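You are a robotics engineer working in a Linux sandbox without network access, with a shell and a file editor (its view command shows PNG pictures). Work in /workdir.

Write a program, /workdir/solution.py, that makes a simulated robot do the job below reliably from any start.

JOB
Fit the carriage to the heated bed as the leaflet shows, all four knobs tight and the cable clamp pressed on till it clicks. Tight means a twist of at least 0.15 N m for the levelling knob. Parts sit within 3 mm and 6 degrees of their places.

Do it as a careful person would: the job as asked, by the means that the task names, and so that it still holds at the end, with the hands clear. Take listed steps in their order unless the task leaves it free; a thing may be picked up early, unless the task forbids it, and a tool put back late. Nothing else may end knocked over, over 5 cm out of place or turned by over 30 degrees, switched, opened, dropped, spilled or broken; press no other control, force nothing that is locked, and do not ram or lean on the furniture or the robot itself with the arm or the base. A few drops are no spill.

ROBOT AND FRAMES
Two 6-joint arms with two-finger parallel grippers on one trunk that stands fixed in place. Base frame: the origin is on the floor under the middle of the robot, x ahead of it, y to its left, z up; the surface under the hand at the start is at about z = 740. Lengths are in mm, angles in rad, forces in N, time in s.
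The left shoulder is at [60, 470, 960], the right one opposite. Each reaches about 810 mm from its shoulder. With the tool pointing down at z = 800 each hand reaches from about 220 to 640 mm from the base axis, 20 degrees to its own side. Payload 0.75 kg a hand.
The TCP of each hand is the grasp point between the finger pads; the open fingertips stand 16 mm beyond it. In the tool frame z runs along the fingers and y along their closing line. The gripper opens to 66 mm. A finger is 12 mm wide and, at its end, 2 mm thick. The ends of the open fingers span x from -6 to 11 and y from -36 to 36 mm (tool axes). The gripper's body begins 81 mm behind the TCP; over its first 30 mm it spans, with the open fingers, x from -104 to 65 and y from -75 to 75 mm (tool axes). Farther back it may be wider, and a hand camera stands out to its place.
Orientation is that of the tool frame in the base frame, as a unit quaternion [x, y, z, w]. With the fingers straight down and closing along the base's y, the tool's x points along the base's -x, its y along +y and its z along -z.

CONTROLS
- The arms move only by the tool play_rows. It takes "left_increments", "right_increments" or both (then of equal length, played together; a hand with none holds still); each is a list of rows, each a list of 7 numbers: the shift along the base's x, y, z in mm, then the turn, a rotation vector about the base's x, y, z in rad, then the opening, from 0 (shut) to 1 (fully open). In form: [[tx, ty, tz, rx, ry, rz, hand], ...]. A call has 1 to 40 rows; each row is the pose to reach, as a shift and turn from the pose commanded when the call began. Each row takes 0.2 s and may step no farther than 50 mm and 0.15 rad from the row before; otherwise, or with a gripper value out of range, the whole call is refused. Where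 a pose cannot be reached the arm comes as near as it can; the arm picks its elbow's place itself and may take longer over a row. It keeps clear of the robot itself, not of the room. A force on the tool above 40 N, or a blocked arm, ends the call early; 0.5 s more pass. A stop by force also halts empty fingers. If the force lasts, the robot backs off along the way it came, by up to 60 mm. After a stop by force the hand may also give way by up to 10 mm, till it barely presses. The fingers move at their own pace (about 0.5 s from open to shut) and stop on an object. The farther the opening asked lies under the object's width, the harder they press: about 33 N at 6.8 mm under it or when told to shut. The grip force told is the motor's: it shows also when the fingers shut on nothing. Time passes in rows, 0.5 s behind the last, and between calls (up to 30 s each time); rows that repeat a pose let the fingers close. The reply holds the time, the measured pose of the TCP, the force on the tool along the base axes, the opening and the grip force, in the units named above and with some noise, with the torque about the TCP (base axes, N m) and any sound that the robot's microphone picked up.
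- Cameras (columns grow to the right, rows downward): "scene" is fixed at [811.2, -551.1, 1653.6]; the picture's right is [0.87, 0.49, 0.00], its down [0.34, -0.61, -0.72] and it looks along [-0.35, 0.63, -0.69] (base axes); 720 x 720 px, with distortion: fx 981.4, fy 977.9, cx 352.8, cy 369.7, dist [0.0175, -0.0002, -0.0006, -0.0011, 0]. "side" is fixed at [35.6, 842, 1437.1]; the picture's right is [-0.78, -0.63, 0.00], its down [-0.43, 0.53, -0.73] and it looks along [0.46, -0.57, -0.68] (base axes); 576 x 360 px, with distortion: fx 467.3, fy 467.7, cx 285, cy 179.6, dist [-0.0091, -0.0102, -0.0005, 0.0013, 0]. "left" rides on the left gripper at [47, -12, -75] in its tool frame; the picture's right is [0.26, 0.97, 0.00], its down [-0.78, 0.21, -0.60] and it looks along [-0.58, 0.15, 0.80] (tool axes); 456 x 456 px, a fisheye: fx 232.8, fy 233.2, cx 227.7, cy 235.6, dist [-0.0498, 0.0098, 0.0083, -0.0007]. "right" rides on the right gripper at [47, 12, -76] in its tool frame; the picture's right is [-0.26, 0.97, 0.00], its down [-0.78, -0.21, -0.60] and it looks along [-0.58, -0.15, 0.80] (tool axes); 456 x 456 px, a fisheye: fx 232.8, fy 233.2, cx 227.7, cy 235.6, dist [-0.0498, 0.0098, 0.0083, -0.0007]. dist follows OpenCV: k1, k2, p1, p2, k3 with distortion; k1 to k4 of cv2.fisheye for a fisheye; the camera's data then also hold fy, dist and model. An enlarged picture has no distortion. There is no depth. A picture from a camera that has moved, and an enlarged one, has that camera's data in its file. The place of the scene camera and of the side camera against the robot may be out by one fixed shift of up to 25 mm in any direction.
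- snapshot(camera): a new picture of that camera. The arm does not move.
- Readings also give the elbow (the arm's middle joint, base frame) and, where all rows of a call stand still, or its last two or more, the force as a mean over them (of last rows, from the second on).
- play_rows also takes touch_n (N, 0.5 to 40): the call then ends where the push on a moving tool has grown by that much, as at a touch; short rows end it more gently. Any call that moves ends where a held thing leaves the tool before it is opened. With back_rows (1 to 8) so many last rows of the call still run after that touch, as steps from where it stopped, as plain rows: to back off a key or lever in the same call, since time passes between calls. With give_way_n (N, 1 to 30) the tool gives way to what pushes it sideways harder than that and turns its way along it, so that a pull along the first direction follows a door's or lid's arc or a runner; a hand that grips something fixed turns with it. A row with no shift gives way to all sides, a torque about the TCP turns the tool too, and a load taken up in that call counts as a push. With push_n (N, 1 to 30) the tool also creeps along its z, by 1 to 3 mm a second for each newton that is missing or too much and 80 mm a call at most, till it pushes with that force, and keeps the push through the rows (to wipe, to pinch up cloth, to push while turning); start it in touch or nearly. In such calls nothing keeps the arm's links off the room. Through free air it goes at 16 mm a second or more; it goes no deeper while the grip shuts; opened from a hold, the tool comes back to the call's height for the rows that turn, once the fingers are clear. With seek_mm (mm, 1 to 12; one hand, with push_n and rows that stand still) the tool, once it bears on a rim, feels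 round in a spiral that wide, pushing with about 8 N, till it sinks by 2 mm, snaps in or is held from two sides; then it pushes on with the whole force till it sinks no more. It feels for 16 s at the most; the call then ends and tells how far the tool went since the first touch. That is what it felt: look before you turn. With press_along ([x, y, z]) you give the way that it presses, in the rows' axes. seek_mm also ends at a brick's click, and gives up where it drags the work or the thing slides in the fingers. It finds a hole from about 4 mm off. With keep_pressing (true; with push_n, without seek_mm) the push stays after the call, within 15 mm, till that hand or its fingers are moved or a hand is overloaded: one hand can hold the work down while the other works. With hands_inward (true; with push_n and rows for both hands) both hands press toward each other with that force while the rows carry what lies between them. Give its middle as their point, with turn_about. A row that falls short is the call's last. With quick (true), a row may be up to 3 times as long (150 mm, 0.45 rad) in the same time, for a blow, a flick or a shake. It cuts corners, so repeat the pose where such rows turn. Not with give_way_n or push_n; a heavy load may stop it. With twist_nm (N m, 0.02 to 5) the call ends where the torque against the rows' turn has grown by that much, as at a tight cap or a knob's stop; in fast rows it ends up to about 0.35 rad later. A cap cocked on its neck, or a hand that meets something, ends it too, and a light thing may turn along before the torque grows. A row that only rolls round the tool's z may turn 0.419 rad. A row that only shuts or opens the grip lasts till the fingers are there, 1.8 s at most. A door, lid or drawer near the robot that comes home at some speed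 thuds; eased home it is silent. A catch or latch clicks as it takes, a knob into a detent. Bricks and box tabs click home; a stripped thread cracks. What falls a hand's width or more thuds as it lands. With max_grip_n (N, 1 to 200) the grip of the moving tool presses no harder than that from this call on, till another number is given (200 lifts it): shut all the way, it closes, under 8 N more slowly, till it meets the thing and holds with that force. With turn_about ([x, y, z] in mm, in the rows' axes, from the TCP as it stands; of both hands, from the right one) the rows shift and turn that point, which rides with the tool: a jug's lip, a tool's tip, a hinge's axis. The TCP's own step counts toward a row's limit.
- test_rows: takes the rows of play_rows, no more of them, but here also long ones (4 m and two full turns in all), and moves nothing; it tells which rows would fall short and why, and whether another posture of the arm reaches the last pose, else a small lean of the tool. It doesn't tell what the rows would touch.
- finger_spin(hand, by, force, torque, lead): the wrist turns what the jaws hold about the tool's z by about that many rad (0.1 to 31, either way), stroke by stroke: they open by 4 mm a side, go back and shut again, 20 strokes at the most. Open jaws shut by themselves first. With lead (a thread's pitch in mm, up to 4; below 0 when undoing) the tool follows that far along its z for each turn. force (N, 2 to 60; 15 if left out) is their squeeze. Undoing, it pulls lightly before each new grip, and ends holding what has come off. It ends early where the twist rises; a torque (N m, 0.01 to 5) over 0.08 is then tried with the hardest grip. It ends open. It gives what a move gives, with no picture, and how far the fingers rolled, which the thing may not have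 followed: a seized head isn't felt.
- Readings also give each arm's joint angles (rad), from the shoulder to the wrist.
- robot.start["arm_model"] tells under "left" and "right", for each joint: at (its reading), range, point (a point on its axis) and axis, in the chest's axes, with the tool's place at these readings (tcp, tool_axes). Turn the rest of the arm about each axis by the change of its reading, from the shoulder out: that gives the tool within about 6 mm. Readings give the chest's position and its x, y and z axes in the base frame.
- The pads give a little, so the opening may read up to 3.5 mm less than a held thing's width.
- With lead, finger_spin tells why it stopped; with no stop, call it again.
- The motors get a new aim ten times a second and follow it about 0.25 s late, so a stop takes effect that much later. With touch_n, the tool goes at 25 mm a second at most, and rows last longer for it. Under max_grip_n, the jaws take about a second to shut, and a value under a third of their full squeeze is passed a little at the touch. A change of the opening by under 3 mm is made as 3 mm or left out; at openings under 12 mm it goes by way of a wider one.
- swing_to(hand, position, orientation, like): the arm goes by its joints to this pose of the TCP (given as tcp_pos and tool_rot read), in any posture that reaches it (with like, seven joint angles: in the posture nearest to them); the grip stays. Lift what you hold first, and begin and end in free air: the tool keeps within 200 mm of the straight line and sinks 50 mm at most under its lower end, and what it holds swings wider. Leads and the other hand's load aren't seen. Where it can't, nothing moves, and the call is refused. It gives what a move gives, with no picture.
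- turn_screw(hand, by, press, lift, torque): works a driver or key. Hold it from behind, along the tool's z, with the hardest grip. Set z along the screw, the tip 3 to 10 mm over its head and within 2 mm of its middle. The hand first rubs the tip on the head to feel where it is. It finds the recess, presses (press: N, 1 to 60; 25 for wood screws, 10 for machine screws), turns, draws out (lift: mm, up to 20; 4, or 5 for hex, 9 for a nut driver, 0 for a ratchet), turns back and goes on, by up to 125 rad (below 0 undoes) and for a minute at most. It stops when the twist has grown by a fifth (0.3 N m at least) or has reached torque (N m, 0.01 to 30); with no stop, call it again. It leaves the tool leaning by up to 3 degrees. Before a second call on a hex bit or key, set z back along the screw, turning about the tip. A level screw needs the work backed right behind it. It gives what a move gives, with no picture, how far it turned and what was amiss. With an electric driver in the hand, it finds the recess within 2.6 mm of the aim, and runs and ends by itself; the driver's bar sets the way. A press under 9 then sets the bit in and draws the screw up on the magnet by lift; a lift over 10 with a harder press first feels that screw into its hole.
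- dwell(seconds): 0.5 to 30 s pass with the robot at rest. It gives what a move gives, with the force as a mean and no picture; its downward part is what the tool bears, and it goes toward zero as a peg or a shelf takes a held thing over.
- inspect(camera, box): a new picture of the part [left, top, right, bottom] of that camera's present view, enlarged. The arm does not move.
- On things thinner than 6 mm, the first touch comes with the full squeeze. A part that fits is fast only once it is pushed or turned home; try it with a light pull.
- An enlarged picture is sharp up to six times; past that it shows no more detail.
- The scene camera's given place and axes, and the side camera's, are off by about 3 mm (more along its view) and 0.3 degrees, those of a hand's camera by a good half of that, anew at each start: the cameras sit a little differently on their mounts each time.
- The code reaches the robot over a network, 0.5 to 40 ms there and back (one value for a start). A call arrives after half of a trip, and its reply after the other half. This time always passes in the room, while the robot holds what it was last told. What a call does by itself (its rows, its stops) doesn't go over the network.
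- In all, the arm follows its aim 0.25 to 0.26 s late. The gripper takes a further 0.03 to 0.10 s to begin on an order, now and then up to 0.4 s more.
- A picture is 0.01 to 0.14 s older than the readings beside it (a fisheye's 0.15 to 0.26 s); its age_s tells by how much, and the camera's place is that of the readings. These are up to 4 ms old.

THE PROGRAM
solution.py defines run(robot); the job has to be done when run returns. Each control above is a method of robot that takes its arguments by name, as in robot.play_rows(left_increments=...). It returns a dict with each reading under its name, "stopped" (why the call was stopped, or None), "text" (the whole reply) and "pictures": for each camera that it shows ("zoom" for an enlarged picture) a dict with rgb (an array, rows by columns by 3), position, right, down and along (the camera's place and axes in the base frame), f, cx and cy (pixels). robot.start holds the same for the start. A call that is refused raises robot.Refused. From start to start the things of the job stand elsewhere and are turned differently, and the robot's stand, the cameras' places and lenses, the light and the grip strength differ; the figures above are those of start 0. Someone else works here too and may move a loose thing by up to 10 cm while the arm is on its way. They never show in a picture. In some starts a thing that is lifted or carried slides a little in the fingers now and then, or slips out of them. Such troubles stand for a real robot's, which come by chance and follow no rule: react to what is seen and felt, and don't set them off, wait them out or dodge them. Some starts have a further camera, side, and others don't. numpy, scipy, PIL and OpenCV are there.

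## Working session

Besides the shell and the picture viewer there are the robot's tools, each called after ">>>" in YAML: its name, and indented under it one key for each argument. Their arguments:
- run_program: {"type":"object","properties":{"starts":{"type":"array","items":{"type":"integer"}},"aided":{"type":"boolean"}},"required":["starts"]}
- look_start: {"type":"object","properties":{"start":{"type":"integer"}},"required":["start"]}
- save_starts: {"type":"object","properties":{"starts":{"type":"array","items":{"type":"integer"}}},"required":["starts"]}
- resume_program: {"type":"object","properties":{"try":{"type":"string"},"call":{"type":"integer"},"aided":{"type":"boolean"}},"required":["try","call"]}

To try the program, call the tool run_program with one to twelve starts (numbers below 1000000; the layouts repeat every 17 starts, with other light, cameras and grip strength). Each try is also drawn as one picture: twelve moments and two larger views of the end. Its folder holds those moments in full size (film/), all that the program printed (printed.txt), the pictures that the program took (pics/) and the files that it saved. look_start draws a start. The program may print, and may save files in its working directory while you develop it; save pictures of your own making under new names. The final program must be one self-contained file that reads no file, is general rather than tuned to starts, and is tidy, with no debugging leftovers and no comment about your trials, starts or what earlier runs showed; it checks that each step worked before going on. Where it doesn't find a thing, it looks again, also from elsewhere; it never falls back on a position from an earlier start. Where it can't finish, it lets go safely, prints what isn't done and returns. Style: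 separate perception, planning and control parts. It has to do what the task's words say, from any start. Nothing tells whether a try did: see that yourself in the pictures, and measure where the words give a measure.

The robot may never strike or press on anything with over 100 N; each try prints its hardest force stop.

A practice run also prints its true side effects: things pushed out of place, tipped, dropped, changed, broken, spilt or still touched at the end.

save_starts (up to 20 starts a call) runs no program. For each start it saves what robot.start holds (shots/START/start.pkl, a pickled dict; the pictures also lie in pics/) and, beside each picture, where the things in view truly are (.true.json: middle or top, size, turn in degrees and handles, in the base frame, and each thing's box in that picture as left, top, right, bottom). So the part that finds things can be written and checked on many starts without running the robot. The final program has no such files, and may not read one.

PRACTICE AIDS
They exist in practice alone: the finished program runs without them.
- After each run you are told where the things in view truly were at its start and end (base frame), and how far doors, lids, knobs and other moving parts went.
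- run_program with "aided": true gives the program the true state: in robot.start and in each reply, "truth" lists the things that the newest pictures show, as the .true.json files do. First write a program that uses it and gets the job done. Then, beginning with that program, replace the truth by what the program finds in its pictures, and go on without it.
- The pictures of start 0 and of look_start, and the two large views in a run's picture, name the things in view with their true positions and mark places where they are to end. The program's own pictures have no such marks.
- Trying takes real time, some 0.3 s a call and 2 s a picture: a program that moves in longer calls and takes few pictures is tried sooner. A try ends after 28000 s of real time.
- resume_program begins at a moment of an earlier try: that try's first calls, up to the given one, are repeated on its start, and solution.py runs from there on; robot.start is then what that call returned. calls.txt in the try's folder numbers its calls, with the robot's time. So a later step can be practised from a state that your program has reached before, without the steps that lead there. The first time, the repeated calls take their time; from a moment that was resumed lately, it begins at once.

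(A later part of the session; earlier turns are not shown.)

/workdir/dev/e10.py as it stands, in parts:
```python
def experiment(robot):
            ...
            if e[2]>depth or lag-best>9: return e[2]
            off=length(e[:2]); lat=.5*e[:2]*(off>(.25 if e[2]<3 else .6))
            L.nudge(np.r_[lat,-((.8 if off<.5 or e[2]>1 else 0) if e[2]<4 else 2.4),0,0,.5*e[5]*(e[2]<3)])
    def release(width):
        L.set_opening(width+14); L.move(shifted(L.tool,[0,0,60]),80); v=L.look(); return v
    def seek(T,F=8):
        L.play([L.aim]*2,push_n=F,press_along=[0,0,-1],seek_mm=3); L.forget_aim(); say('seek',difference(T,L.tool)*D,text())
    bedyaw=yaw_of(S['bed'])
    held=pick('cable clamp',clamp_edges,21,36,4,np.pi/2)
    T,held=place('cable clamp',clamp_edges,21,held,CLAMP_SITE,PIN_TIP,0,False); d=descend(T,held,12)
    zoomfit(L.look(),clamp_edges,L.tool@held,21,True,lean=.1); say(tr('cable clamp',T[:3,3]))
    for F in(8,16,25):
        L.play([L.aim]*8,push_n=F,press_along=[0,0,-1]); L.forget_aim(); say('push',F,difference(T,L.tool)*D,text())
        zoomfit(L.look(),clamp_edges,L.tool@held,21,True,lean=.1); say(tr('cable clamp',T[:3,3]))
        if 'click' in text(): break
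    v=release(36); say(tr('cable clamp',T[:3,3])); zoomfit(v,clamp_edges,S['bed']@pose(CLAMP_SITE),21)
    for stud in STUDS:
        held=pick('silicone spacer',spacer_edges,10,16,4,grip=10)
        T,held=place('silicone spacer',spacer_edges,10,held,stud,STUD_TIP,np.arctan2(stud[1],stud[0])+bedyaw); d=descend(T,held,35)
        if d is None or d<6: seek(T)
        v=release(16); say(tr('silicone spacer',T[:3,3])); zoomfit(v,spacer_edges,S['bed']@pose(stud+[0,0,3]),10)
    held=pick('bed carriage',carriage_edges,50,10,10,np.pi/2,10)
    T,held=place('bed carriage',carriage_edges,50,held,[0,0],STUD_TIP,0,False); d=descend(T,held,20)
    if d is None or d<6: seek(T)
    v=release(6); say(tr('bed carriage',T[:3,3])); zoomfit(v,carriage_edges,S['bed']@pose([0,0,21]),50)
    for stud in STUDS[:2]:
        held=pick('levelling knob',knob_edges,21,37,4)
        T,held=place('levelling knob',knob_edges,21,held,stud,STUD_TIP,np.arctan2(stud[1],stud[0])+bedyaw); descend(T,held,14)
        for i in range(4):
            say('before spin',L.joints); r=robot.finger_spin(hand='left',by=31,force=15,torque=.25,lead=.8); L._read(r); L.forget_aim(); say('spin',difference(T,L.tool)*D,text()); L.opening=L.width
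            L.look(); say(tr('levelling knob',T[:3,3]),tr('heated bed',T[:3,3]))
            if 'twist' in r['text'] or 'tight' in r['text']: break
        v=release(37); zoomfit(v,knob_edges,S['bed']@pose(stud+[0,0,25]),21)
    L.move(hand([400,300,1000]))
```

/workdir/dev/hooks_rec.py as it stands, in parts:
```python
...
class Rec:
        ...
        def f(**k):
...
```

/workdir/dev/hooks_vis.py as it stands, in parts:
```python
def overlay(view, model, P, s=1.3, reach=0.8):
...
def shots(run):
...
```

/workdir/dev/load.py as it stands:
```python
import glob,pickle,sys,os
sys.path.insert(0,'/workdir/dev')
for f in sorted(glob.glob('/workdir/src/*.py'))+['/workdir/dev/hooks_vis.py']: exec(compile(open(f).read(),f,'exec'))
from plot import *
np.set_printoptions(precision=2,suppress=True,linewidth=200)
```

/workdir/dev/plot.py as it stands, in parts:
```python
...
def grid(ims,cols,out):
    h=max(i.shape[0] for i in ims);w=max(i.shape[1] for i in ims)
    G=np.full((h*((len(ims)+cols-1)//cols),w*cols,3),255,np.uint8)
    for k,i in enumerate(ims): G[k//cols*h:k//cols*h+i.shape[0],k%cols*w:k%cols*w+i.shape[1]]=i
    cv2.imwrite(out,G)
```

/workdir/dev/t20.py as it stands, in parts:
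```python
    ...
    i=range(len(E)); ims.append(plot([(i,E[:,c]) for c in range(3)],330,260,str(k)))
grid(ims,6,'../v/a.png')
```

```bash
cd /workdir && grep -v '^    d ' runs/015_start33/trace.txt | cut -c1-420 | head -150
```

```text
0 0.90 1041 [-0.15 -0.31  0.05  0.4   0.38 -0.06] miss [ 3.34 -1.27  5.74]
1 0.82 888 [-0.66  0.77  0.   -0.37 -0.04 -0.01] miss [ 3.73 -0.09  4.2 ]
2 0.63 156 [ 5.55 -1.43  0.86  4.78  3.22 -0.72] miss [ 3.31 -0.5   2.02]
3 0.99 912 [-0.68  4.24 -0.21  0.09 -0.2   0.09] miss [-1.33 -2.39  0.66]
4 0.96 727 [-0.94  1.06 -0.21  0.49  0.14 -0.05] miss [ 0.75 -2.27 -0.61]
5 0.71 809 [ 1.36  0.23  0.1  -0.1   0.13 -0.01] miss [-1.6  -1.26  0.6 ]
6 0.91 754 [-0.21 -0.23  0.74  0.16  0.18 -0.02] miss [-0.93  0.05 -2.71]
7 1.00 82 [ 2.18  0.67 -3.03 -0.24 -0.63 -0.11] miss [-0.58  0.3   3.95]
8 1.00 213 [ 1.89  0.27 -0.96 -1.05  0.47  0.08] miss [ 0.04  2.56 -1.82]
9 0.98 259 [-0.07  1.58 -0.19  0.15 -0.15  0.06] miss [ 2.11  1.58 -5.59]
misfit [ 1.04  2.11  3.17 17.41  2.27  0.7   0.57  1.98  2.14  2.84  1.67] errors [  0.12  -1.93  -4.61 -21.99 -37.59 -10.33  -0.75   0.59   1.86   0.9    1.08  -0.02] bed err [12.4   4.53  0.87  0.    0.   -0.22]
[29 77] pick cable clamp tilt 0.1 1.00 108 [ 2.03 -1.16  1.19  0.02 -0.06  0.85]
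[37 87]  at True 7 [-0.13  0.18  0.12 -0.2  -0.3   0.04]
[38 88]  width 35.3 32.8 [-0.24  0.29 -0.66 -0.19 -0.3   0.03]
[40 88]  in hand 1.00 108 [ 0.15  1.1  -1.18 -0.47 -0.47 -0.24] [ 1.15  0.   20.64]
[41 91]  lifted 35.3
[45 98]  bed 0.93 497 [-1.13  0.34  0.48  0.27 -0.25  0.03] part 0.89 96 [-0.02 -0.05 -0.11  0.26 -1.06  0.2 ]
[45 98]   err [ -3.27   0.29 -16.47   1.32   1.27   0.13] 35.3
[51 104]   settle True 6
[53 104]  bed 0.96 474 [ 0.21  0.02  0.22 -0.17 -0.12 -0.  ] part 0.93 100 [ 0.01 -0.05  0.1   0.67  0.39  0.25]
[53 104]   err [ 0.39  0.35 -0.53  0.59 -0.65  0.45] 35.3
[72 120] ([539.0, 286.0, 751.0], -98.0, 0)
[73 122] push 8 [-2.    0.31  7.15  0.73  0.37  0.32] left_ft_force: [6.1, -1.9, 14.9] | left_mean force: [7.93, -2.58, 13.45] | left_ft_torque: [0.08, 0.31, -0.01] | left_grip_width: 35.3 | left_grasp_force: 33.0 | left joints allow a turn about the tool's z of: [3.316, -2.793]
[75 122] ([539.0, 286.0, 751.0], -98.0, 0)
[76 125] push 16 [-1.81  0.47  8.08  0.78  0.48  0.34] left_ft_force: [-8.2, 4.3, 20.6] | left_mean force: [-3.55, 1.71, 19.12] | left_ft_torque: [0.19, 0.13, 0.02] | left_grip_width: 35.3 | left_grasp_force: 32.5 | left joints allow a turn about the tool's z of: [3.316, -2.793] | heard: snap
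[78 125] ([538.0, 286.0, 750.0], -98.0, 0)
[79 127] push 25 [-2.13  0.5   8.28  0.82  0.62  0.34] left_ft_force: [-9.7, 3.7, 30.0] | left_mean force: [-10.41, 4.26, 28.78] | left_ft_torque: [0.25, 0.44, 0.0] | left_grip_width: 35.3 | left_grasp_force: 33.1 | left joints allow a turn about the tool's z of: [3.316, -2.793]
[81 127] ([539.0, 286.0, 750.0], -98.0, 0)
[84 130] ([538.0, 286.0, 750.0], -98.0, 0)
[90 137] pick silicone spacer tilt 0 1.00 104 [-0.19 -1.76  1.13 -0.12 -0.13  0.02]
[97 146]  at True 6 [ 0.24 -0.35  0.98 -0.24 -0.4  -0.45]
[98 149]  width 13.9 7.7 [-0.06  0.3   0.33 -0.09 -0.27 -0.16]
[100 149]  in hand 0.51 53 [ 0.08  0.77 -2.13  0.27 -0.7   1.26] [ 0.43  0.   20.97]
[101 151]  lifted 13.9
[105 159]  bed 0.70 485 [ 2.65 -1.18 -0.47 -0.07  0.35 -0.21] part 0.68 71 [-1.13  0.24  1.97  0.45  0.24  0.02]
[105 159]   err [ -0.14  -0.9  -14.69   0.12   0.35   0.15] 13.9
[112 166]   settle True 7
[114 166]  bed 0.69 422 [-0.03  0.06 -0.01 -0.03  0.01  0.  ] part 0.66 69 [-0.03 -0.03  0.07  0.11  0.1   0.  ]
[114 166]   err [ 0.52  0.39  0.75 -0.07 -0.24  0.25] 13.7
[147 197] ([522.0, 215.0, 752.0], -163.0, 0)
[153 207] pick silicone spacer tilt 0 1.00 104 [ 0.7  -2.21  1.96 -0.12 -0.09 -0.02]
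[161 217]  at True 7 [0.43 0.52 0.91 0.16 0.26 0.13]
[162 219]  width 13.9 8.0 [-0.26 -1.05  0.03  0.13  0.3   0.18]
[164 219]  in hand 0.73 76 [ 1.23  0.68 -1.72  0.31 -0.06  6.25] [-0.11  0.   20.91]
[165 221]  lifted 13.9
[170 233]  bed 0.75 577 [-1.34 -0.69 -0.33  0.3   0.46 -0.05] part 0.60 62 [-0.99  0.22  1.83  0.4   0.16 -0.01]
[170 233]   err [ -1.84  -2.16 -13.37   0.16   0.95  -0.35] 13.9
[175 238]   settle True 5
[177 238]  bed 0.72 500 [ 0.03 -0.01  0.02 -0.    0.05 -0.02] part 0.62 64 [-0.06  0.02  0.16 -0.05  0.22 -0.  ]
[177 238]   err [-0.15 -1.35 -0.23  0.14 -0.08  0.13] 13.9
[178 239]   settle True 1
[180 239]  bed 0.73 502 [-0.04  0.02  0.02 -0.01  0.    0.  ] part 0.60 62 [ 0.02 -0.01 -0.03  0.04 -0.01 -0.  ]
[180 239]   err [-0.33 -1.23 -0.47  0.09 -0.1   0.13] 13.9
[187 246]   settle True 7
[189 246]  bed 0.73 509 [-0.16 -0.1   0.06 -0.02 -0.01 -0.  ] part 0.61 63 [-0.    0.    0.02 -0.01  0.03  0.  ]
[189 246]   err [-0.81 -0.85 -0.42  0.12 -0.11  0.21] 13.9
[190 247]   settle True 1
[192 247]  bed 0.74 512 [ 0.05 -0.04  0.06 -0.   -0.01  0.01] part 0.58 60 [ 0.07 -0.03 -0.16  0.14 -0.18 -0.01]
[192 247]   err [-0.92 -0.85 -0.55 -0.11 -0.13  0.2 ] 13.9
[196 250]   settle True 4
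[230 286] ([405.0, 375.0, 780.0], 52.0, 43)
[236 298] pick silicone spacer tilt 0 1.00 104 [ 2.01 -2.72  1.81 -0.14 -0.12 -0.02]
[245 308]  at True 8 [ 0.57  0.3  -0.87 -0.2  -0.09 -0.21]
[246 311]  width 13.7 8.7 [-0.46  1.39 -3.02 -0.15 -0.07 -0.26]
[248 311]  in hand 0.29 30 [ 0.19  0.21 -3.97  1.71 -0.3  -0.87] [ 0.57  0.   19.13]
[249 313]  lifted 13.7
[253 322]  bed 0.84 484 [ 0.13  1.56 -0.19 -0.04 -0.67  0.12] part 0.70 73 [-1.46  0.67  2.57 -0.8   0.79  0.  ]
[253 322]   err [ -2.95   0.66 -13.2    0.14  -1.19   0.15] 13.7
[262 331]   settle True 9
[264 331]  bed 0.82 438 [-0.21 -0.32  0.31  0.05 -0.01  0.  ] part 0.71 74 [-0.04  0.02  0.12 -0.11  0.08  0.01]
[264 331]   err [-0.16 -0.2   0.63  0.07 -0.49  0.1 ] 13.7
[311 375] ([545.0, 356.0, 752.0], -76.0, 0)
[317 384] pick silicone spacer tilt 0.3 1.00 104 [ 2.53 -0.86  2.29 -0.09 -0.09  0.  ]
[324 392]  at True 6 [-0.33  0.68  0.84  0.26  0.24 -0.04]
[325 395]  width 13.9 8.6 [ 0.65  0.56  1.19  0.21  0.15 -0.08]
[327 395]  in hand 0.49 51 [ 1.06  0.55 -1.62  2.51 -1.06  7.32] [ 3.09  0.   21.95]
[328 397]  lifted 13.9
[333 410]  bed 0.84 424 [ 2.31 -1.56  1.61  0.29  0.03 -0.64] part 0.77 80 [-1.34  0.29  2.17 -0.68 -0.23 -2.66]
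[333 410]   err [  1.31  -0.43 -15.48   0.76   0.1   -0.19] 13.9
[341 418]   settle True 8
[343 418]  bed 0.84 402 [ 0.39 -0.09 -0.39 -0.05 -0.01 -0.03] part 0.77 80 [-0.05  0.02  0.08 -0.7   0.   -2.48]
[343 418]   err [ 0.62 -1.54  0.38 -0.13 -0.13  0.19] 13.9
[344 419]   settle True 1
[346 419]  bed 0.84 403 [-0.16 -0.05  0.05 -0.02  0.01  0.  ] part 0.77 80 [-0.01  0.01  0.02 -0.68  0.01 -2.44]
[346 419]   err [ 0.37 -1.46  0.39 -0.14 -0.11  0.2 ] 13.9
[347 420]   settle True 1
[349 420]  bed 0.85 404 [ 0.08  0.07 -0.07  0.01 -0.   -0.01] part 0.77 80 [ 0.01 -0.   -0.01 -0.68  0.01 -2.46]
[349 420]   err [ 0.24 -1.4   0.5  -0.13 -0.11  0.2 ] 13.9
[350 421]   settle True 1
[352 421]  bed 0.84 402 [-0.04  0.01 -0.08  0.02 -0.    0.  ] part 0.77 80 [-0.    0.    0.   -0.7   0.02 -2.46]
[352 421]   err [ 0.11 -1.31  0.48 -0.1  -0.11  0.21] 13.9
[374 441]   settle True 22
[445 524] seek [-0.81 -0.89 36.72  1.33  1.38  0.18] left_ft_force: [-12.1, 4.1, 14.4] | left_mean force: [-0.7, -0.14, 12.55] | left_ft_torque: [0.08, -0.1, 0.12] | left_grip_width: 14.5 | left_grasp_force: 10.0 | left joints allow a turn about the tool's z of: [0.698, -5.236] | the left tool went since the first touch: [0.5, 0.2, -4.1]
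[448 528] ([379.0, 240.0, 752.0], 148.0, 0)
[455 541] pick bed carriage tilt 0 0.99 282 [-3.75  0.12  1.49  0.1  -0.44  0.41]
[465 552]  at True 9 [-0.52 -0.38 -1.75 -0.03  0.37 -0.1 ]
[466 554]  width 11.5 32.9 [-0.47 -0.37 -1.64 -0.04  0.44 -0.1 ]
[468 554]  in hand 1.00 236 [ 0.82  0.97 -0.2   0.07 -0.09  0.06] [-0.72  0.   24.25]
[469 556]  lifted 11.5
[473 562]  bed 0.65 298 [-1.12  2.1  -0.18  0.16  0.15 -0.72] part 0.98 238 [-0.22  0.14 -0.14  0.2  -1.    0.15]
[473 562]   err [ -4.14   3.57 -16.82   0.81   1.75  -0.3 ] 11.5
[488 577]   settle True 15
[490 577]  bed 0.81 311 [-0.16  0.14 -0.26 -0.49  0.27  0.06] part 0.98 237 [-0.05 -0.11 -0.03  0.19 -0.18  0.02]
[490 577]   err [-0.34  1.64  0.67 -0.1   0.5  -0.11] 11.5
[497 584]   settle True 7
[499 584]  bed 0.79 309 [-0.06  0.09 -0.24 -0.01 -0.06 -0.02] part 0.98 237 [-0.02  0.    0.01  0.15 -0.03  0.01]
[499 584]   err [-0.33  0.4  -0.03  0.25 -0.13 -0.15] 11.5
[570 650] seek [12.29 -2.08 14.8   0.83  2.21  0.12] left_ft_force: [-0.8, -1.1, 1.4] | left_mean force: [5.13, 0.04, 10.32] | left_ft_torque: [-0.12, -0.47, -0.03] | left_grip_width: 11.5 | left_grasp_force: 33.1 | left joints allow a turn about the tool's z of: [3.316, -2.793] | the left tool went since the first touch: [-11.1, 2.4, -15.6] | stopped in row 2 (left hand): it sank and bears again, or is held from two
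[573 654] ([451.0, 300.0, 773.0], -100.0, 0)
[579 661] pick levelling knob tilt 0 0.98 208 [ 1.01 -0.64  1.47 -0.04 -0.1   0.6 ]
[587 671]  at True 7 [ 0.24 -0.17  0.88 -0.18  0.19  0.15]
[588 672]  width 35.5 33.0 [ 0.83  0.02  1.03  0.04 -0.1   0.18]
[590 672]  in hand 0.83 177 [ 0.44  0.89 -0.1   0.14 -0.12 -0.24] [ 0.2   0.   20.88]
[591 675]  lifted 35.5
[595 681]  bed 0.45 167 [ 0.96 -0.24 -0.71 -0.36  0.17  0.12] part 0.83 177 [-0.    0.01  0.03  0.04  0.06 -0.06]
[595 681]   err [  1.03   0.   -15.23  -0.08   0.25   0.07] 35.5
[607 693]   settle True 12
[609 693]  bed 0.28 145 [ 0.74 -0.23  0.13 -0.02 -0.13 -0.27] part 0.83 176 [ 0.01  0.02 -0.08 -0.01 -0.01 -0.13]
[609 693]   err [ 0.8  -0.94  1.16 -0.39 -0.29  0.13] 35.5
[629 711]   settle True 20
[631 711]  bed 0.29 136 [-0.37  0.16 -0.53 -0.24  0.19 -0.07] part 0.83 176 [-0.01 -0.   -0.01 -0.    0.01 -0.16]
[631 711]   err [-0.01 -0.18  0.97 -0.43  0.04 -0.12] 35.5
[701 775] before spin [ 0.49  0.82  1.19  0.03  1.16 -0.44]
[702 798] spin [-0.46 -0.93  2.6   0.2   2.29 58.78] left_ft_force: [-3.4, 1.6, 1.7] | left_mean force: [-3.32, 1.89, 1.57] | left_ft_torque: [-0.06, -0.21, 0.01] | left_grip_width: 0.0 | left_grasp_force: 5.3 | fingers rolled: 2.269 | strokes: 2 | stopped: the grip shut on nothing
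[703 798] ([550.0, 209.0, 758.0], 100.0, 90) ([471.0, 294.0, 758.0], -97.0, 0)
[703 798] before spin [ 0.48  0.81  1.21  0.02  1.13 -1.46]
[704 801] spin [-0.43 -0.92  2.7   0.25  2.28 58.75] left_ft_force: [-2.1, 3.3, 2.4] | left_mean force: [-2.87, 1.89, 2.03] | left_ft_torque: [-0.04, -0.23, 0.0] | left_grip_width: 0.0 | left_grasp_force: 4.7 | fingers rolled: 0.0 | strokes: 0 | stopped: the jaws are shut, and hold nothing
[705 801] ([550.0, 209.0, 758.0], 100.0, 90) ([471.0, 294.0, 758.0], -97.0, 0)
[705 801] before spin [ 0.48  0.81  1.21  0.02  1.13 -1.46]
[706 803] spin [-0.46 -0.91  2.79  0.25  2.27 58.75] left_ft_force: [-1.4, 0.9, 2.3] | left_mean force: [-2.46, 1.61, 2.14] | left_ft_torque: [-0.07, -0.19, 0.0] | left_grip_width: 0.0 | left_grasp_force: 5.2 | fingers rolled: 0.0 | strokes: 0 | stopped: the jaws are shut, and hold nothing
[707 803] ([550.0, 209.0, 758.0], 100.0, 90) ([471.0, 294.0, 758.0], -97.0, 0)
[707 803] before spin [ 0.48  0.81  1.21  0.02  1.13 -1.46]
[708 805] spin [-0.49 -1.02  2.76  0.29  2.22 58.81] left_ft_force: [-2.2, 1.4, 2.4] | left_mean force: [-2.26, 1.05, 2.37] | left_ft_torque: [0.01, -0.17, -0.01] | left_grip_width: 0.0 | left_grasp_force: 5.4 | fingers rolled: 0.0 | strokes: 0 | stopped: the jaws are shut, and hold nothing
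[709 805] ([550.0, 209.0, 758.0], 100.0, 90) ([471.0, 294.0, 758.0], -97.0, 0)
[718 821] pick levelling knob tilt 0 0.13 27 [ 1.84  1.92  8.46 -0.   -0.   11.36]
[724 829]  at True 5 [0.02 0.57 0.78 0.01 0.11 0.14]
[725 830]  width 24.8 32.7 [-0.05  0.72  0.98  0.15  0.33  0.13]
[727 830]  in hand 0.07 15 [ 1.27  0.49 -1.49 -0.04 -0.1   5.17] [-0.19  0.   20.78]
[728 833]  lifted 24.8
[733 845]  bed 0.64 210 [-5.88 -2.5   0.37  0.09  0.03  2.81] part 0.07 15 [-2.8  -0.77 -1.44  0.05  0.4   0.79]
[733 845]   err [-11.63  -9.59 -17.11   0.15   0.45  -0.2 ] 24.6
[744 857]   settle True 11
[746 857]  bed 0.74 278 [ 0.32 -0.59  0.33  0.6  -0.06 -0.14] part 0.12 26 [-8.55 -0.93 13.73 -0.1  -0.52 -0.76]
[746 857]   err [  4.11 -10.03  16.57   0.24  -0.61   0.12] 12.6
[753 865]   settle True 7
[755 865]  bed 0.69 302 [-0.15 -0.25 -0.21 -0.01 -0.09  0.09] part 0.11 24 [-0.62  0.62  1.12 -0.1  -1.08 -1.86]
[755 865]   err [ 0.55 -0.95  1.68 -0.65 -1.18 -0.24] 12.6
[761 871]   settle True 6
[763 871]  bed 0.67 306 [ 0.02  0.36 -0.13  0.03 -0.02  0.01] part 0.11 24 [-0.84  0.72  0.96 -1.09 -0.96  1.92]
[763 871]   err [ 0.03 -1.52  0.36 -0.3  -1.16  0.18] 12.6
```

View /workdir/runs/015_start33/film.png

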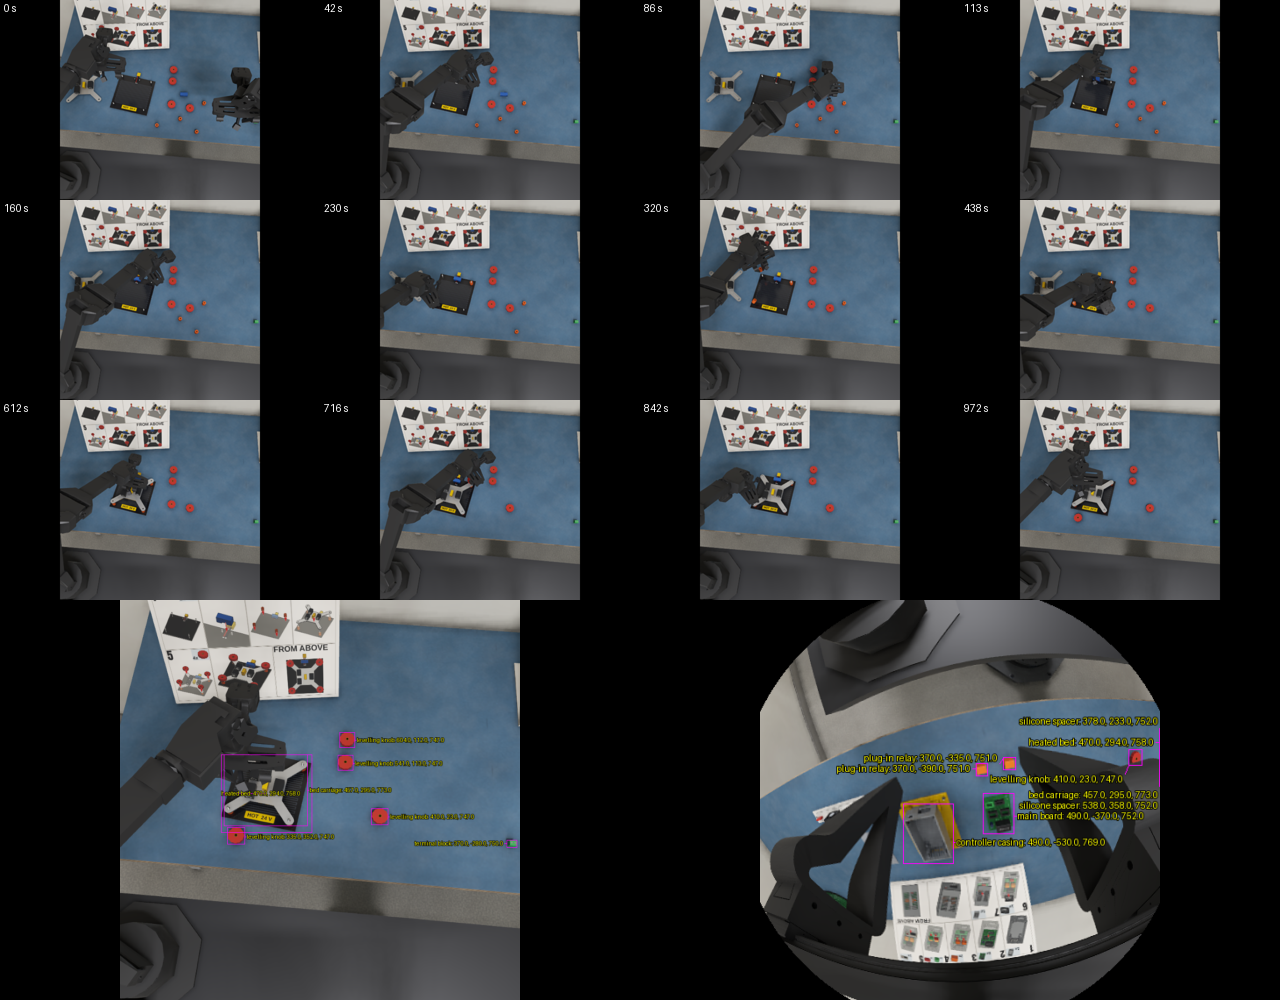

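```bash
cd /workdir && python3 - <<'E'
import re
for run in ('015_start33','015_start50'):
    blocks=[];cur=[]
    for l in open('runs/%s/trace.txt'%run):
        if l.startswith('    d '): cur.append(l.rstrip())
        elif cur: blocks.append((cur,l[:150].strip()));cur=[]
    print('=====',run)
    for b,nxt in blocks[:7]:
        out=[]
        for l in b:
            n=[float(x) for x in re.findall(r'-?\d+\.?\d*',l)]
            out.append('%.1f(%.1f,%.1f|%.0f|%.0f)'%(n[0],n[1],n[2],n[6],n[9]))
        print(len(b),' '.join(out[:16]),'...',' '.join(out[16:][-3:]),'\n   ->',nxt)
E
grep -v '^    d ' runs/015_start50/trace.txt | grep -E 'push|seek|spin|^\[[0-9 ]*\] \(' | cut -c1-60,330-700 | head -40
```

```text
===== 015_start33
18 -3.5(0.4,0.4|0|4) -3.4(-0.2,0.5|0|5) -3.0(-0.1,-0.0|0|3) -2.1(0.2,-0.1|0|3) -2.2(0.1,-0.1|0|4) -0.5(0.1,-0.2|0|4) 1.0(0.4,-0.2|-1|6) 1.3(0.2,-0.2|-0|5) 1.7(0.1,-0.1|0|4) 3.0(0.1,-0.2|-0|5) 3.1(0.2,-0.2|0|5) 3.1(0.2,-0.1|1|7) 4.2(-0.5,-0.0|1|6) 6.1(-1.2,0.6|1|4) 6.5(-2.1,0.7|3|7) 7.2(-2.1,0.6|5|12) ... 7.2(-2.1,0.6|7|15) 7.1(-2.1,0.5|10|15) 
   -> [72 120] ([539.0, 286.0, 751.0], -98.0, 0)
31 -2.3(0.5,0.4|0|2) -1.6(0.1,0.2|0|3) -1.5(-1.0,0.7|0|4) -1.3(-1.2,0.8|0|3) 0.3(-0.0,0.3|-2|2) 0.5(-0.3,0.4|-1|3) 1.8(0.3,-0.1|-2|2) 1.8(0.3,-0.0|-2|2) 1.8(0.3,-0.1|-1|2) 1.8(0.3,-0.2|0|2) 2.2(0.1,-0.5|0|3) 2.4(0.0,-0.5|1|4) 3.1(-1.1,-0.1|1|6) 3.4(-0.9,-0.0|2|4) 4.0(-1.0,0.4|2|4) 5.1(-0.3,0.2|2|4) ... 32.0(-0.1,-0.1|6|10) 32.1(-0.3,0.1|8|11) 32.3(-0.6,0.2|10|14) 
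   -> [147 197] ([522.0, 215.0, 752.0], -163.0, 0)
32 -3.3(-0.2,0.3|0|4) -3.2(-0.1,0.3|0|4) -3.1(-0.2,0.6|0|4) -2.3(-0.3,0.4|0|4) -2.0(-0.2,0.2|0|2) -1.7(0.1,0.1|0|4) -1.6(0.2,0.1|0|4) -1.4(-0.2,0.1|0|5) -1.3(-0.1,0.1|0|5) -0.8(0.1,-0.0|0|5) -0.4(0.0,-0.2|0|5) 1.0(0.8,-0.5|-1|7) 1.0(0.7,-0.6|0|10) 1.2(0.2,-0.5|1|12) 1.4(-0.2,-0.4|1|13) 1.9(-0.5,-0.2|2|12) ... 29.9(4.0,-1.5|-1|9) 32.8(3.6,-0.7|-1|11) 35.9(2.6,0.4|-2|8) 
   -> [230 286] ([405.0, 375.0, 780.0], 52.0, 43)
45 -2.4(-0.1,-0.2|0|0) -2.4(0.1,-0.3|0|-0) -2.4(-0.1,-0.1|0|0) -2.5(-0.1,0.1|0|2) -2.5(-0.2,0.2|0|3) -2.6(-0.9,0.5|0|2) -2.6(-1.0,0.3|0|3) -2.0(-1.9,0.4|0|2) -1.7(-1.6,0.4|0|3) 0.3(0.3,0.0|-2|1) 0.5(0.5,0.1|-1|1) 0.6(0.6,0.1|-2|1) 0.7(0.6,0.1|-2|2) 0.8(0.6,0.1|-2|1) 0.8(0.6,0.1|-2|2) 0.8(0.6,-0.0|-2|2) ... 33.5(-0.9,-0.2|6|8) 33.6(-0.9,-0.2|8|9) 33.8(-1.2,-0.2|10|14) 
   -> [311 375] ([545.0, 356.0, 752.0], -76.0, 0)
70 -3.4(-0.2,0.0|0|-6) -3.5(-0.3,0.1|0|-5) -3.4(-0.6,0.3|0|-4) -3.1(0.0,-0.1|0|-5) -3.0(0.1,-0.1|0|-5) -3.1(-0.2,0.2|0|-4) -3.3(-0.1,0.3|0|-4) -3.4(-0.1,0.5|0|-4) -3.4(0.0,0.6|0|-3) -3.6(0.2,0.8|0|-4) -3.6(0.1,0.8|0|-2) -3.6(-0.1,0.6|0|-3) -3.6(-0.1,0.6|0|-3) -3.7(0.0,0.5|0|-3) -3.7(0.3,0.3|0|-3) -3.7(0.1,-0.0|0|-3) ... 2.4(0.2,0.3|2|4) 2.6(0.1,0.3|2|6) 3.0(0.1,0.3|3|6) 
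   -> [445 524] seek [-0.81 -0.89 36.72  1.33  1.38  0.18] left_ft_force: [-12.1, 4.1, 14.4] | left_mean force: [-0.7, -0.14, 12.55] | left_ft_torque: [0.08
70 -3.0(-0.3,0.4|0|1) -3.0(-0.4,0.2|0|2) -2.9(-0.9,0.4|0|2) -2.8(-1.5,0.5|0|2) -2.0(-0.9,0.3|0|2) -1.5(-0.9,0.3|0|2) -1.3(-0.8,0.1|0|-0) -1.1(-0.6,0.0|0|2) -1.1(-0.6,0.0|0|3) -1.1(-0.5,0.0|0|2) -1.1(-0.5,0.0|0|4) -1.1(-0.5,-0.1|0|4) -1.1(-0.4,-0.0|0|4) -1.1(-0.5,-0.0|0|4) -1.2(-0.4,-0.0|0|5) -1.2(-0.4,-0.0|0|6) ... -1.3(-0.4,0.3|0|20) -1.3(-0.4,0.4|0|22) -1.3(-0.4,0.3|0|20) 
   -> [570 650] seek [12.29 -2.08 14.8   0.83  2.21  0.12] left_ft_force: [-0.8, -1.1, 1.4] | left_mean force: [5.13, 0.04, 10.32] | left_ft_torque: [-0.12,
70 -2.0(-0.0,-0.2|0|-4) -2.1(-0.8,-0.0|0|-5) -2.2(-0.7,0.3|0|-5) -2.0(-0.8,0.3|0|-5) -2.1(-0.8,0.3|0|-5) -2.3(-0.7,0.2|0|-5) -0.3(0.5,0.1|0|-7) -0.6(0.7,-0.0|0|-7) -1.0(0.6,0.0|0|-7) -1.3(0.5,0.0|0|-7) -1.5(0.5,0.1|0|-4) -1.8(0.4,0.1|0|-5) -2.0(0.2,0.5|0|-4) -2.4(0.0,0.6|0|-4) -2.9(-0.4,0.5|0|-4) -3.1(-0.7,0.5|0|-4) ... 0.8(-0.9,0.2|-2|-1) 0.9(-0.8,0.1|-2|1) 1.0(-0.4,0.5|-2|-1) 
   -> [701 775] before spin [ 0.49  0.82  1.19  0.03  1.16 -0.44]
===== 015_start50
70 -1.6(0.1,0.5|0|-8) -2.5(-1.2,0.8|0|-7) -3.0(-1.8,0.3|0|-7) -3.8(-1.5,0.6|0|-6) -3.9(-1.5,0.6|0|-8) -3.7(-0.3,-0.2|0|-8) -3.3(0.2,-0.2|0|-6) -3.5(0.3,-0.3|0|-6) -3.7(0.2,-0.2|0|-6) -4.1(-0.2,0.0|0|-6) -4.3(-0.3,-0.0|0|-5) -4.5(-0.5,0.0|0|-4) -4.7(-0.7,-0.2|0|-2) -4.9(-0.9,-0.1|0|-3) -5.0(-1.7,0.5|0|-3) -2.7(0.8,0.1|0|-5) ... -0.1(0.5,0.2|0|1) -0.2(0.4,0.2|0|-0) -0.2(0.3,0.2|0|2) 
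   -> [168 210] ([536.0, 286.0, 758.0], -97.0, 2)
70 -3.0(-0.4,0.6|0|-6) -3.4(-0.4,-0.3|0|-7) -3.6(-0.7,-0.2|0|-6) -4.0(-1.1,-0.2|0|-6) -4.6(-1.2,-0.1|0|-6) -4.8(-1.3,0.0|0|-6) -4.9(-1.3,0.0|0|-5) -3.8(-0.2,-0.2|0|-7) -4.0(0.2,-0.3|0|-6) -4.4(0.6,0.1|0|-6) -4.7(0.6,0.2|0|-6) -4.8(0.6,0.5|0|-6) -5.1(0.6,0.4|0|-5) -5.4(0.4,0.3|0|-6) -5.8(0.5,0.3|0|-6) -6.3(0.3,0.5|0|-5) ... -8.8(0.5,0.2|0|-3) -9.0(0.3,-0.1|0|-2) -9.2(0.5,0.0|0|-0) 
   -> [311 353] seek [-5.62  4.42  7.85  2.2   3.97  0.19] left_ft_force: [6.6, -2.8, -0.3] | left_mean force: [0.16, -0.75, 9.71] | left_ft_torque: [0.06,
66 -1.8(-0.3,0.2|0|1) -1.8(-0.2,0.7|0|1) -1.8(-0.4,0.9|0|2) -1.1(-0.3,1.0|0|2) -0.8(0.0,0.8|0|2) -1.0(0.2,0.9|0|0) -1.0(0.2,0.9|0|0) -1.0(0.2,0.8|0|2) -1.0(0.3,-0.6|0|-0) -1.0(0.4,-0.9|0|0) -1.0(0.4,-1.0|0|1) -0.9(0.4,-1.0|0|1) -0.9(0.4,-1.0|0|3) -1.0(0.2,-0.9|0|2) -0.8(0.5,0.3|0|2) -0.8(0.3,0.4|0|1) ... 30.2(1.7,-0.7|3|8) 33.4(1.7,-0.3|2|8) 35.5(1.5,0.0|3|9) 
   -> [433 478] ([393.0, 380.0, 752.0], 59.0, 0)
28 -3.9(-0.0,-0.1|0|5) -3.2(-0.1,-0.0|0|4) -2.1(-0.4,0.0|0|4) -1.1(-0.1,-0.1|0|4) -0.6(0.3,-0.1|0|5) 0.3(0.2,-0.2|-0|6) 0.5(0.1,-0.1|0|5) 2.2(0.0,-0.2|-0|5) 2.9(0.1,-0.3|-0|5) 3.4(0.1,-0.3|-0|5) 4.2(0.1,-0.1|-0|4) 6.7(-0.1,-0.3|-0|4) 7.7(-0.1,0.1|1|5) 10.7(-0.1,-0.2|1|5) 13.3(0.0,-0.3|0|6) 15.8(0.0,-0.3|0|4) ... 33.1(-0.9,-0.2|7|15) 34.4(-1.4,-0.2|8|16) 34.6(-1.7,-0.2|10|21) 
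   -> [495 551] ([536.0, 359.0, 752.0], -76.0, 0)
42 -1.5(0.3,-0.1|0|3) -0.3(0.4,-0.2|0|4) -0.2(-0.4,0.2|0|3) -0.3(-0.7,0.3|0|5) -0.3(-0.8,0.3|0|6) -0.3(-0.8,0.4|0|6) -0.2(-0.9,0.3|0|7) -0.2(-1.0,0.4|0|9) -0.1(-1.0,0.4|0|7) -0.1(-1.1,0.5|0|8) -0.0(-1.0,0.5|0|8) 0.3(-0.7,0.3|-0|7) 0.3(-0.6,0.3|-0|6) 0.3(-0.5,0.3|-0|7) 0.6(-0.3,0.2|-1|8) 0.7(-0.3,0.2|0|8) ... 30.3(1.1,-1.0|3|10) 32.8(1.6,-1.1|3|10) 35.8(1.9,-0.6|3|12) 
   -> [590 652] ([364.0, 228.0, 753.0], 113.0, 108)
59 -2.9(0.4,-0.3|0|-7) -2.9(0.3,-0.8|0|-6) -3.0(0.2,-0.8|0|-7) -3.2(0.2,-0.8|0|-7) -3.4(0.2,-0.8|0|-6) -3.6(-0.1,-0.8|0|-6) -3.8(-0.3,-0.6|0|-4) -4.0(-0.4,-0.4|0|-4) -4.2(-0.6,0.1|0|-5) -4.3(-0.8,0.3|0|-6) -4.2(-1.9,1.2|0|-5) -3.5(-0.8,0.7|0|-6) -3.5(-0.7,0.7|0|-5) -3.5(-0.6,0.6|0|-5) -3.3(-0.6,0.4|0|-4) -3.1(-0.3,0.1|0|-6) ... 14.5(-0.9,1.0|5|21) 14.6(-1.1,1.1|7|24) 14.5(-1.2,1.1|10|27) 
   -> [727 788] ([457.0, 295.0, 772.0], -97.0, 1)
35 -1.5(-0.1,0.5|0|3) -1.5(0.2,-0.6|0|3) -1.6(-0.2,-1.3|0|4) -1.5(-0.2,-1.3|0|4) -1.4(-0.2,-1.1|0|4) -1.4(-0.2,-1.0|0|6) -1.4(-0.2,-0.9|0|5) -1.3(-0.5,-0.7|0|6) -1.4(-0.5,-0.7|0|6) -1.3(-0.5,-0.7|0|8) -1.4(-0.6,-0.6|0|5) -1.4(-0.6,-0.7|0|6) -1.3(-0.6,-0.7|0|6) -1.3(-0.6,-0.7|0|7) -1.2(-0.5,-0.8|0|6) -1.2(-0.5,-0.9|0|6) ... 4.6(0.2,1.1|5|10) 4.6(-0.0,1.3|7|13) 4.6(-0.5,1.6|10|17) 
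   -> [799 861] before spin [ 0.5   0.86  1.14  0.    1.21 -0.41]
[168 210] ([536.0, 286.0, 758.0], -97.0, 2)
[169 212] push 8 [-1.67  0.73 -0.16  1.29  2.69  0.14] left_
[171 212] ([538.0, 285.0, 758.0], -98.0, 2)
[172 214] push 16 [-3.54  1.45 -0.06  1.49  3.22  0.2 ] left
[174 214] ([540.0, 284.0, 758.0], -98.0, 2)
[175 216] push 25 [-8.03  3.    8.77  1.81  4.24  0.24] left
[177 216] ([544.0, 283.0, 751.0], -98.0, 3)
[180 220] ([543.0, 282.0, 750.0], -98.0, 0)
[311 353] seek [-5.62  4.42  7.85  2.2   3.97  0.19] left_ft.8, -9.1] | stopped in row 2 (left hand): it sank and bears again, or is held from two sides; the commanded pose is now the measured one
[314 357] ([525.0, 208.0, 750.0], -136.0, 90)
[433 478] ([393.0, 380.0, 752.0], 59.0, 0)
[495 551] ([536.0, 359.0, 752.0], -76.0, 0)
[590 652] ([364.0, 228.0, 753.0], 113.0, 108)
[727 788] ([457.0, 295.0, 772.0], -97.0, 1)
[799 861] before spin [ 0.5   0.86  1.14  0.    1.21 -0.41]
[800 891] spin [ -1.88   5.49   0.92  -0.19  -2.89 152.21] l
[801 891] ([521.0, 210.0, 776.0], 102.0, 0) ([472.0, 289.0, 
[801 891] before spin [ 0.51  0.86  1.12  0.    1.22 -3.06]
[802 944] spin [ -2.08   8.12  34.04  -0.07  -3.7  152.51] l
[803 944] ([520.0, 209.0, 776.0], 101.0, 0) ([472.0, 289.0, 
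[803 944] before spin [ 0.51  0.93  1.11 -0.    1.18 -3.05]
[804 990] spin [ -4.22   8.83  26.87   0.    -5.38 129.31] l
[805 990] ([499.0, 196.0, 776.0], 93.0, 0) ([459.0, 280.0, 7
[805 990] before spin [ 0.52  0.94  1.05 -0.02  1.25 -2.64]
[806 995] spin [ -5.07   9.85  26.26  -0.37  -5.06 128.8 ] l
[807 995] ([494.0, 204.0, 776.0], 116.0, 0) ([454.0, 288.0, 
[925 1119] before spin [0.27 0.39 2.06 0.01 0.72 2.5 ]
[926 1144] spin [-5.15  0.77 10.74 -0.01 -0.01 24.09] left_f
[927 1144] ([403.0, 373.0, 774.0], 24.0, 21) ([454.0, 288.0,
[927 1144] before spin [0.27 0.4  2.03 0.   0.77 2.09]
[928 1146] spin [-5.24  0.75 10.8  -0.07 -0.   24.07] left_f
[929 1146] ([403.0, 373.0, 774.0], 24.0, 21) ([454.0, 288.0,
[929 1146] before spin [0.27 0.4  2.03 0.   0.77 2.09]
[930 1148] spin [-5.25  0.55 10.89 -0.06 -0.02 24.02] left_f
[931 1148] ([403.0, 373.0, 774.0], 24.0, 21) ([454.0, 288.0,
[931 1148] before spin [0.27 0.4  2.03 0.   0.77 2.09]
[932 1150] spin [-5.24  0.55 10.97 -0.06 -0.02 24.02] left_f
[933 1150] ([403.0, 373.0, 774.0], 24.0, 21) ([454.0, 288.0,
```

```bash
cd /workdir && grep -E 'spin|^\[(80|92)[0-9] ' runs/015_start50/trace.txt | sed 's/left_ft_force[^|]*|//; s/left_//g' | cut -c1-420 | head -24; grep -A75 'pick levelling' runs/015_start50/trace.txt | grep '^    d' | head -36 | tail -20 | cut -c1-100
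```

```text
[799 861] before spin [ 0.5   0.86  1.14  0.    1.21 -0.41]
[800 891] spin [ -1.88   5.49   0.92  -0.19  -2.89 152.21]  ft_torque: [-0.2, 0.14, 0.04] | grip_width: 36.0 | grasp_force: 13.3 | fingers rolled: 2.321 | strokes: 5 | stopped: the arm has no room for the strokes
[801 891] ([521.0, 210.0, 776.0], 102.0, 0) ([472.0, 289.0, 758.0], -98.0, 0)
[801 891] before spin [ 0.51  0.86  1.12  0.    1.22 -3.06]
[802 944] spin [ -2.08   8.12  34.04  -0.07  -3.7  152.51]  mean force: [0.47, -0.69, 5.56] | ft_torque: [-0.31, 0.06, 0.12] | grip_width: 34.6 | grasp_force: 12.8 | fingers rolled: 0.017 | strokes: 1 | stopped: the grip shut on nothing
[803 944] ([520.0, 209.0, 776.0], 101.0, 0) ([472.0, 289.0, 758.0], -98.0, 0)
[803 944] before spin [ 0.51  0.93  1.11 -0.    1.18 -3.05]
[804 990] spin [ -4.22   8.83  26.87   0.    -5.38 129.31]  ft_torque: [-0.06, -0.32, -0.08] | grip_width: 65.4 | grasp_force: 0.2 | stopped: the force on the tool changed by as much as was asked; the commanded pose is now the measured one | fingers rolled: 0.035 | strokes: 2
[805 990] ([499.0, 196.0, 776.0], 93.0, 0) ([459.0, 280.0, 758.0], -104.0, 0)
[805 990] before spin [ 0.52  0.94  1.05 -0.02  1.25 -2.64]
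[806 995] spin [ -5.07   9.85  26.26  -0.37  -5.06 128.8 ]  mean force: [14.27, -8.53, -2.64] | ft_torque: [0.09, 0.33, 0.03] | grip_width: 0.2 | grasp_force: 0.8 | fingers rolled: 0.0 | strokes: 0 | stopped: the jaws are shut, and hold nothing
[807 995] ([494.0, 204.0, 776.0], 116.0, 0) ([454.0, 288.0, 758.0], -104.0, 0)
[925 1119] before spin [0.27 0.39 2.06 0.01 0.72 2.5 ]
[926 1144] spin [-5.15  0.77 10.74 -0.01 -0.01 24.09]  mean force: [-4.51, 1.1, 2.15] | ft_torque: [-0.08, -0.16, 0.07] | grip_width: 0.0 | grasp_force: 3.3 | fingers rolled: 0.436 | strokes: 1 | stopped: the grip shut on nothing
[927 1144] ([403.0, 373.0, 774.0], 24.0, 21) ([454.0, 288.0, 758.0], -104.0, 0)
[927 1144] before spin [0.27 0.4  2.03 0.   0.77 2.09]
[928 1146] spin [-5.24  0.75 10.8  -0.07 -0.   24.07]  mean force: [-4.04, 1.07, 2.0] | ft_torque: [-0.09, -0.2, 0.02] | grip_width: 0.0 | grasp_force: 3.3 | fingers rolled: 0.0 | strokes: 0 | stopped: the jaws are shut, and hold nothing
[929 1146] ([403.0, 373.0, 774.0], 24.0, 21) ([454.0, 288.0, 758.0], -104.0, 0)
[929 1146] before spin [0.27 0.4  2.03 0.   0.77 2.09]
[930 1148] spin [-5.25  0.55 10.89 -0.06 -0.02 24.02]  mean force: [-3.55, 0.69, 2.17] | ft_torque: [-0.08, -0.09, 0.02] | grip_width: 0.0 | grasp_force: 3.9 | fingers rolled: 0.0 | strokes: 0 | stopped: the jaws are shut, and hold nothing
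[931 1148] before spin [0.27 0.4  2.03 0.   0.77 2.09]
[932 1150] spin [-5.24  0.55 10.97 -0.06 -0.02 24.02]  mean force: [-3.26, 0.78, 1.98] | ft_torque: [-0.03, -0.08, 0.02] | grip_width: 0.0 | grasp_force: 3.3 | fingers rolled: 0.0 | strokes: 0 | stopped: the jaws are shut, and hold nothing
    d -1.2 lat [-0.42 -0.85] [-0.32 -0.42 -0.07] lag 0.0 [-4.5, 5.3, 6.0] 
    d -1.1 lat [-0.37 -0.77] [-0.35 -0.4  -0.02] lag 0.0 [2.3, 2.5, 5.5] 
    d -1.0 lat [-0.32 -0.83] [-0.46 -0.37  0.05] lag 0.0 [2.1, 2.9, 5.7] 
    d -1.0 lat [-0.37 -0.9 ] [-0.45 -0.35  0.04] lag 0.0 [0.7, 3.3, 5.6] 
    d -0.6 lat [ 0.11 -0.86] [-0.49 -0.44 -0.05] lag 0.0 [-1.5, 4.0, 4.3] 
    d -0.4 lat [ 0.21 -0.77] [-0.49 -0.45 -0.04] lag 0.0 [-0.3, 5.2, 4.2] 
    d -0.3 lat [ 0.43 -0.35] [-0.5  -0.45 -0.09] lag 0.0 [-12.7, 11.6, 2.8] 
    d -0.2 lat [ 0.29 -0.28] [-0.49 -0.43 -0.09] lag 0.0 [-9.8, 10.3, 2.1] 
    d -0.1 lat [ 0.3 -0.2] [-0.48 -0.43 -0.09] lag 0.0 [-9.5, 10.3, 3.9] 
    d 0.6 lat [ 0.42 -0.03] [-0.52 -0.5  -0.07] lag 0.1 [-16.9, 12.7, 4.6] 
    d 0.9 lat [ 0.45 -0.02] [-0.51 -0.54  0.43] lag 0.6 [-13.9, 10.5, 5.4] 
    d 1.4 lat [0.38 0.1 ] [-0.52 -0.57  0.31] lag 0.8 [-13.2, 10.8, 6.1] 
    d 1.7 lat [0.37 0.11] [-0.52 -0.56  0.31] lag 1.4 [-12.7, 10.7, 5.6] 
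    d 2.6 lat [ 0.33 -0.02] [-0.54 -0.6   0.3 ] lag 1.3 [-11.9, 10.7, 5.1] 
    d 4.5 lat [0.53 0.89] [-0.45 -0.58  0.29] lag 0.2 [-9.1, 7.8, 6.1] 
    d 4.6 lat [0.28 1.11] [-0.44 -0.57  0.29] lag 2.4 [-20.7, 14.3, 7.5] 
    d 4.6 lat [0.2 1.1] [-0.44 -0.56  0.29] lag 4.8 [-17.8, 13.1, 10.5] 
    d 4.6 lat [-0.01  1.26] [-0.49 -0.49  0.26] lag 7.3 [-18.7, 12.1, 12.7] 
    d 4.6 lat [-0.53  1.57] [-0.42 -0.36  0.26] lag 9.6 [-10.6, 8.9, 16.6] 
    d -2.8 lat [0.22 0.26] [0.06 0.05 0.37] lag 0.0 [-9.8, 1.5, 2.1] 
```

```bash
cd /workdir/dev && cat > t21.py <<'E'
from load import *
import sys
S=shots(sys.argv[1]); print(' '.join('%d%s'%(i,s[0][:2]) for i,s in enumerate(S)))
ims=[]
M={'clamp_edges':clamp_edges,'spacer_edges':spacer_edges,'knob_edges':knob_edges,'carriage_edges':carriage_edges}
for i in map(int,sys.argv[2:]):
    t,P,V,r=S[i]; o=overlay(V[1],M[t],P,s=480/V[1].size[0]); cv2.putText(o,str(i),(5,20),0,.7,(255,255,255)); ims.append(o)
grid(ims,4,'../v/a.png')
E
python3 t21.py 015_start33 9 10 11 12 15 16 20 21
```

```text
0cl 1cl 2cl 3cl 4cl 5cl 6cl 7cl 8cl 9sp 10sp 11sp 12sp 13sp 14sp 15sp 16sp 17sp 18sp 19sp 20sp 21sp 22sp 23sp 24sp 25sp 26sp 27sp 28sp 29sp 30sp 31sp 32sp 33sp 34sp 35ca 36ca 37ca 38ca 39ca 40ca 41kn 42kn 43kn 44kn 45kn 46kn 47kn 48kn 49kn 50kn 51kn 52kn 53kn 54kn
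```

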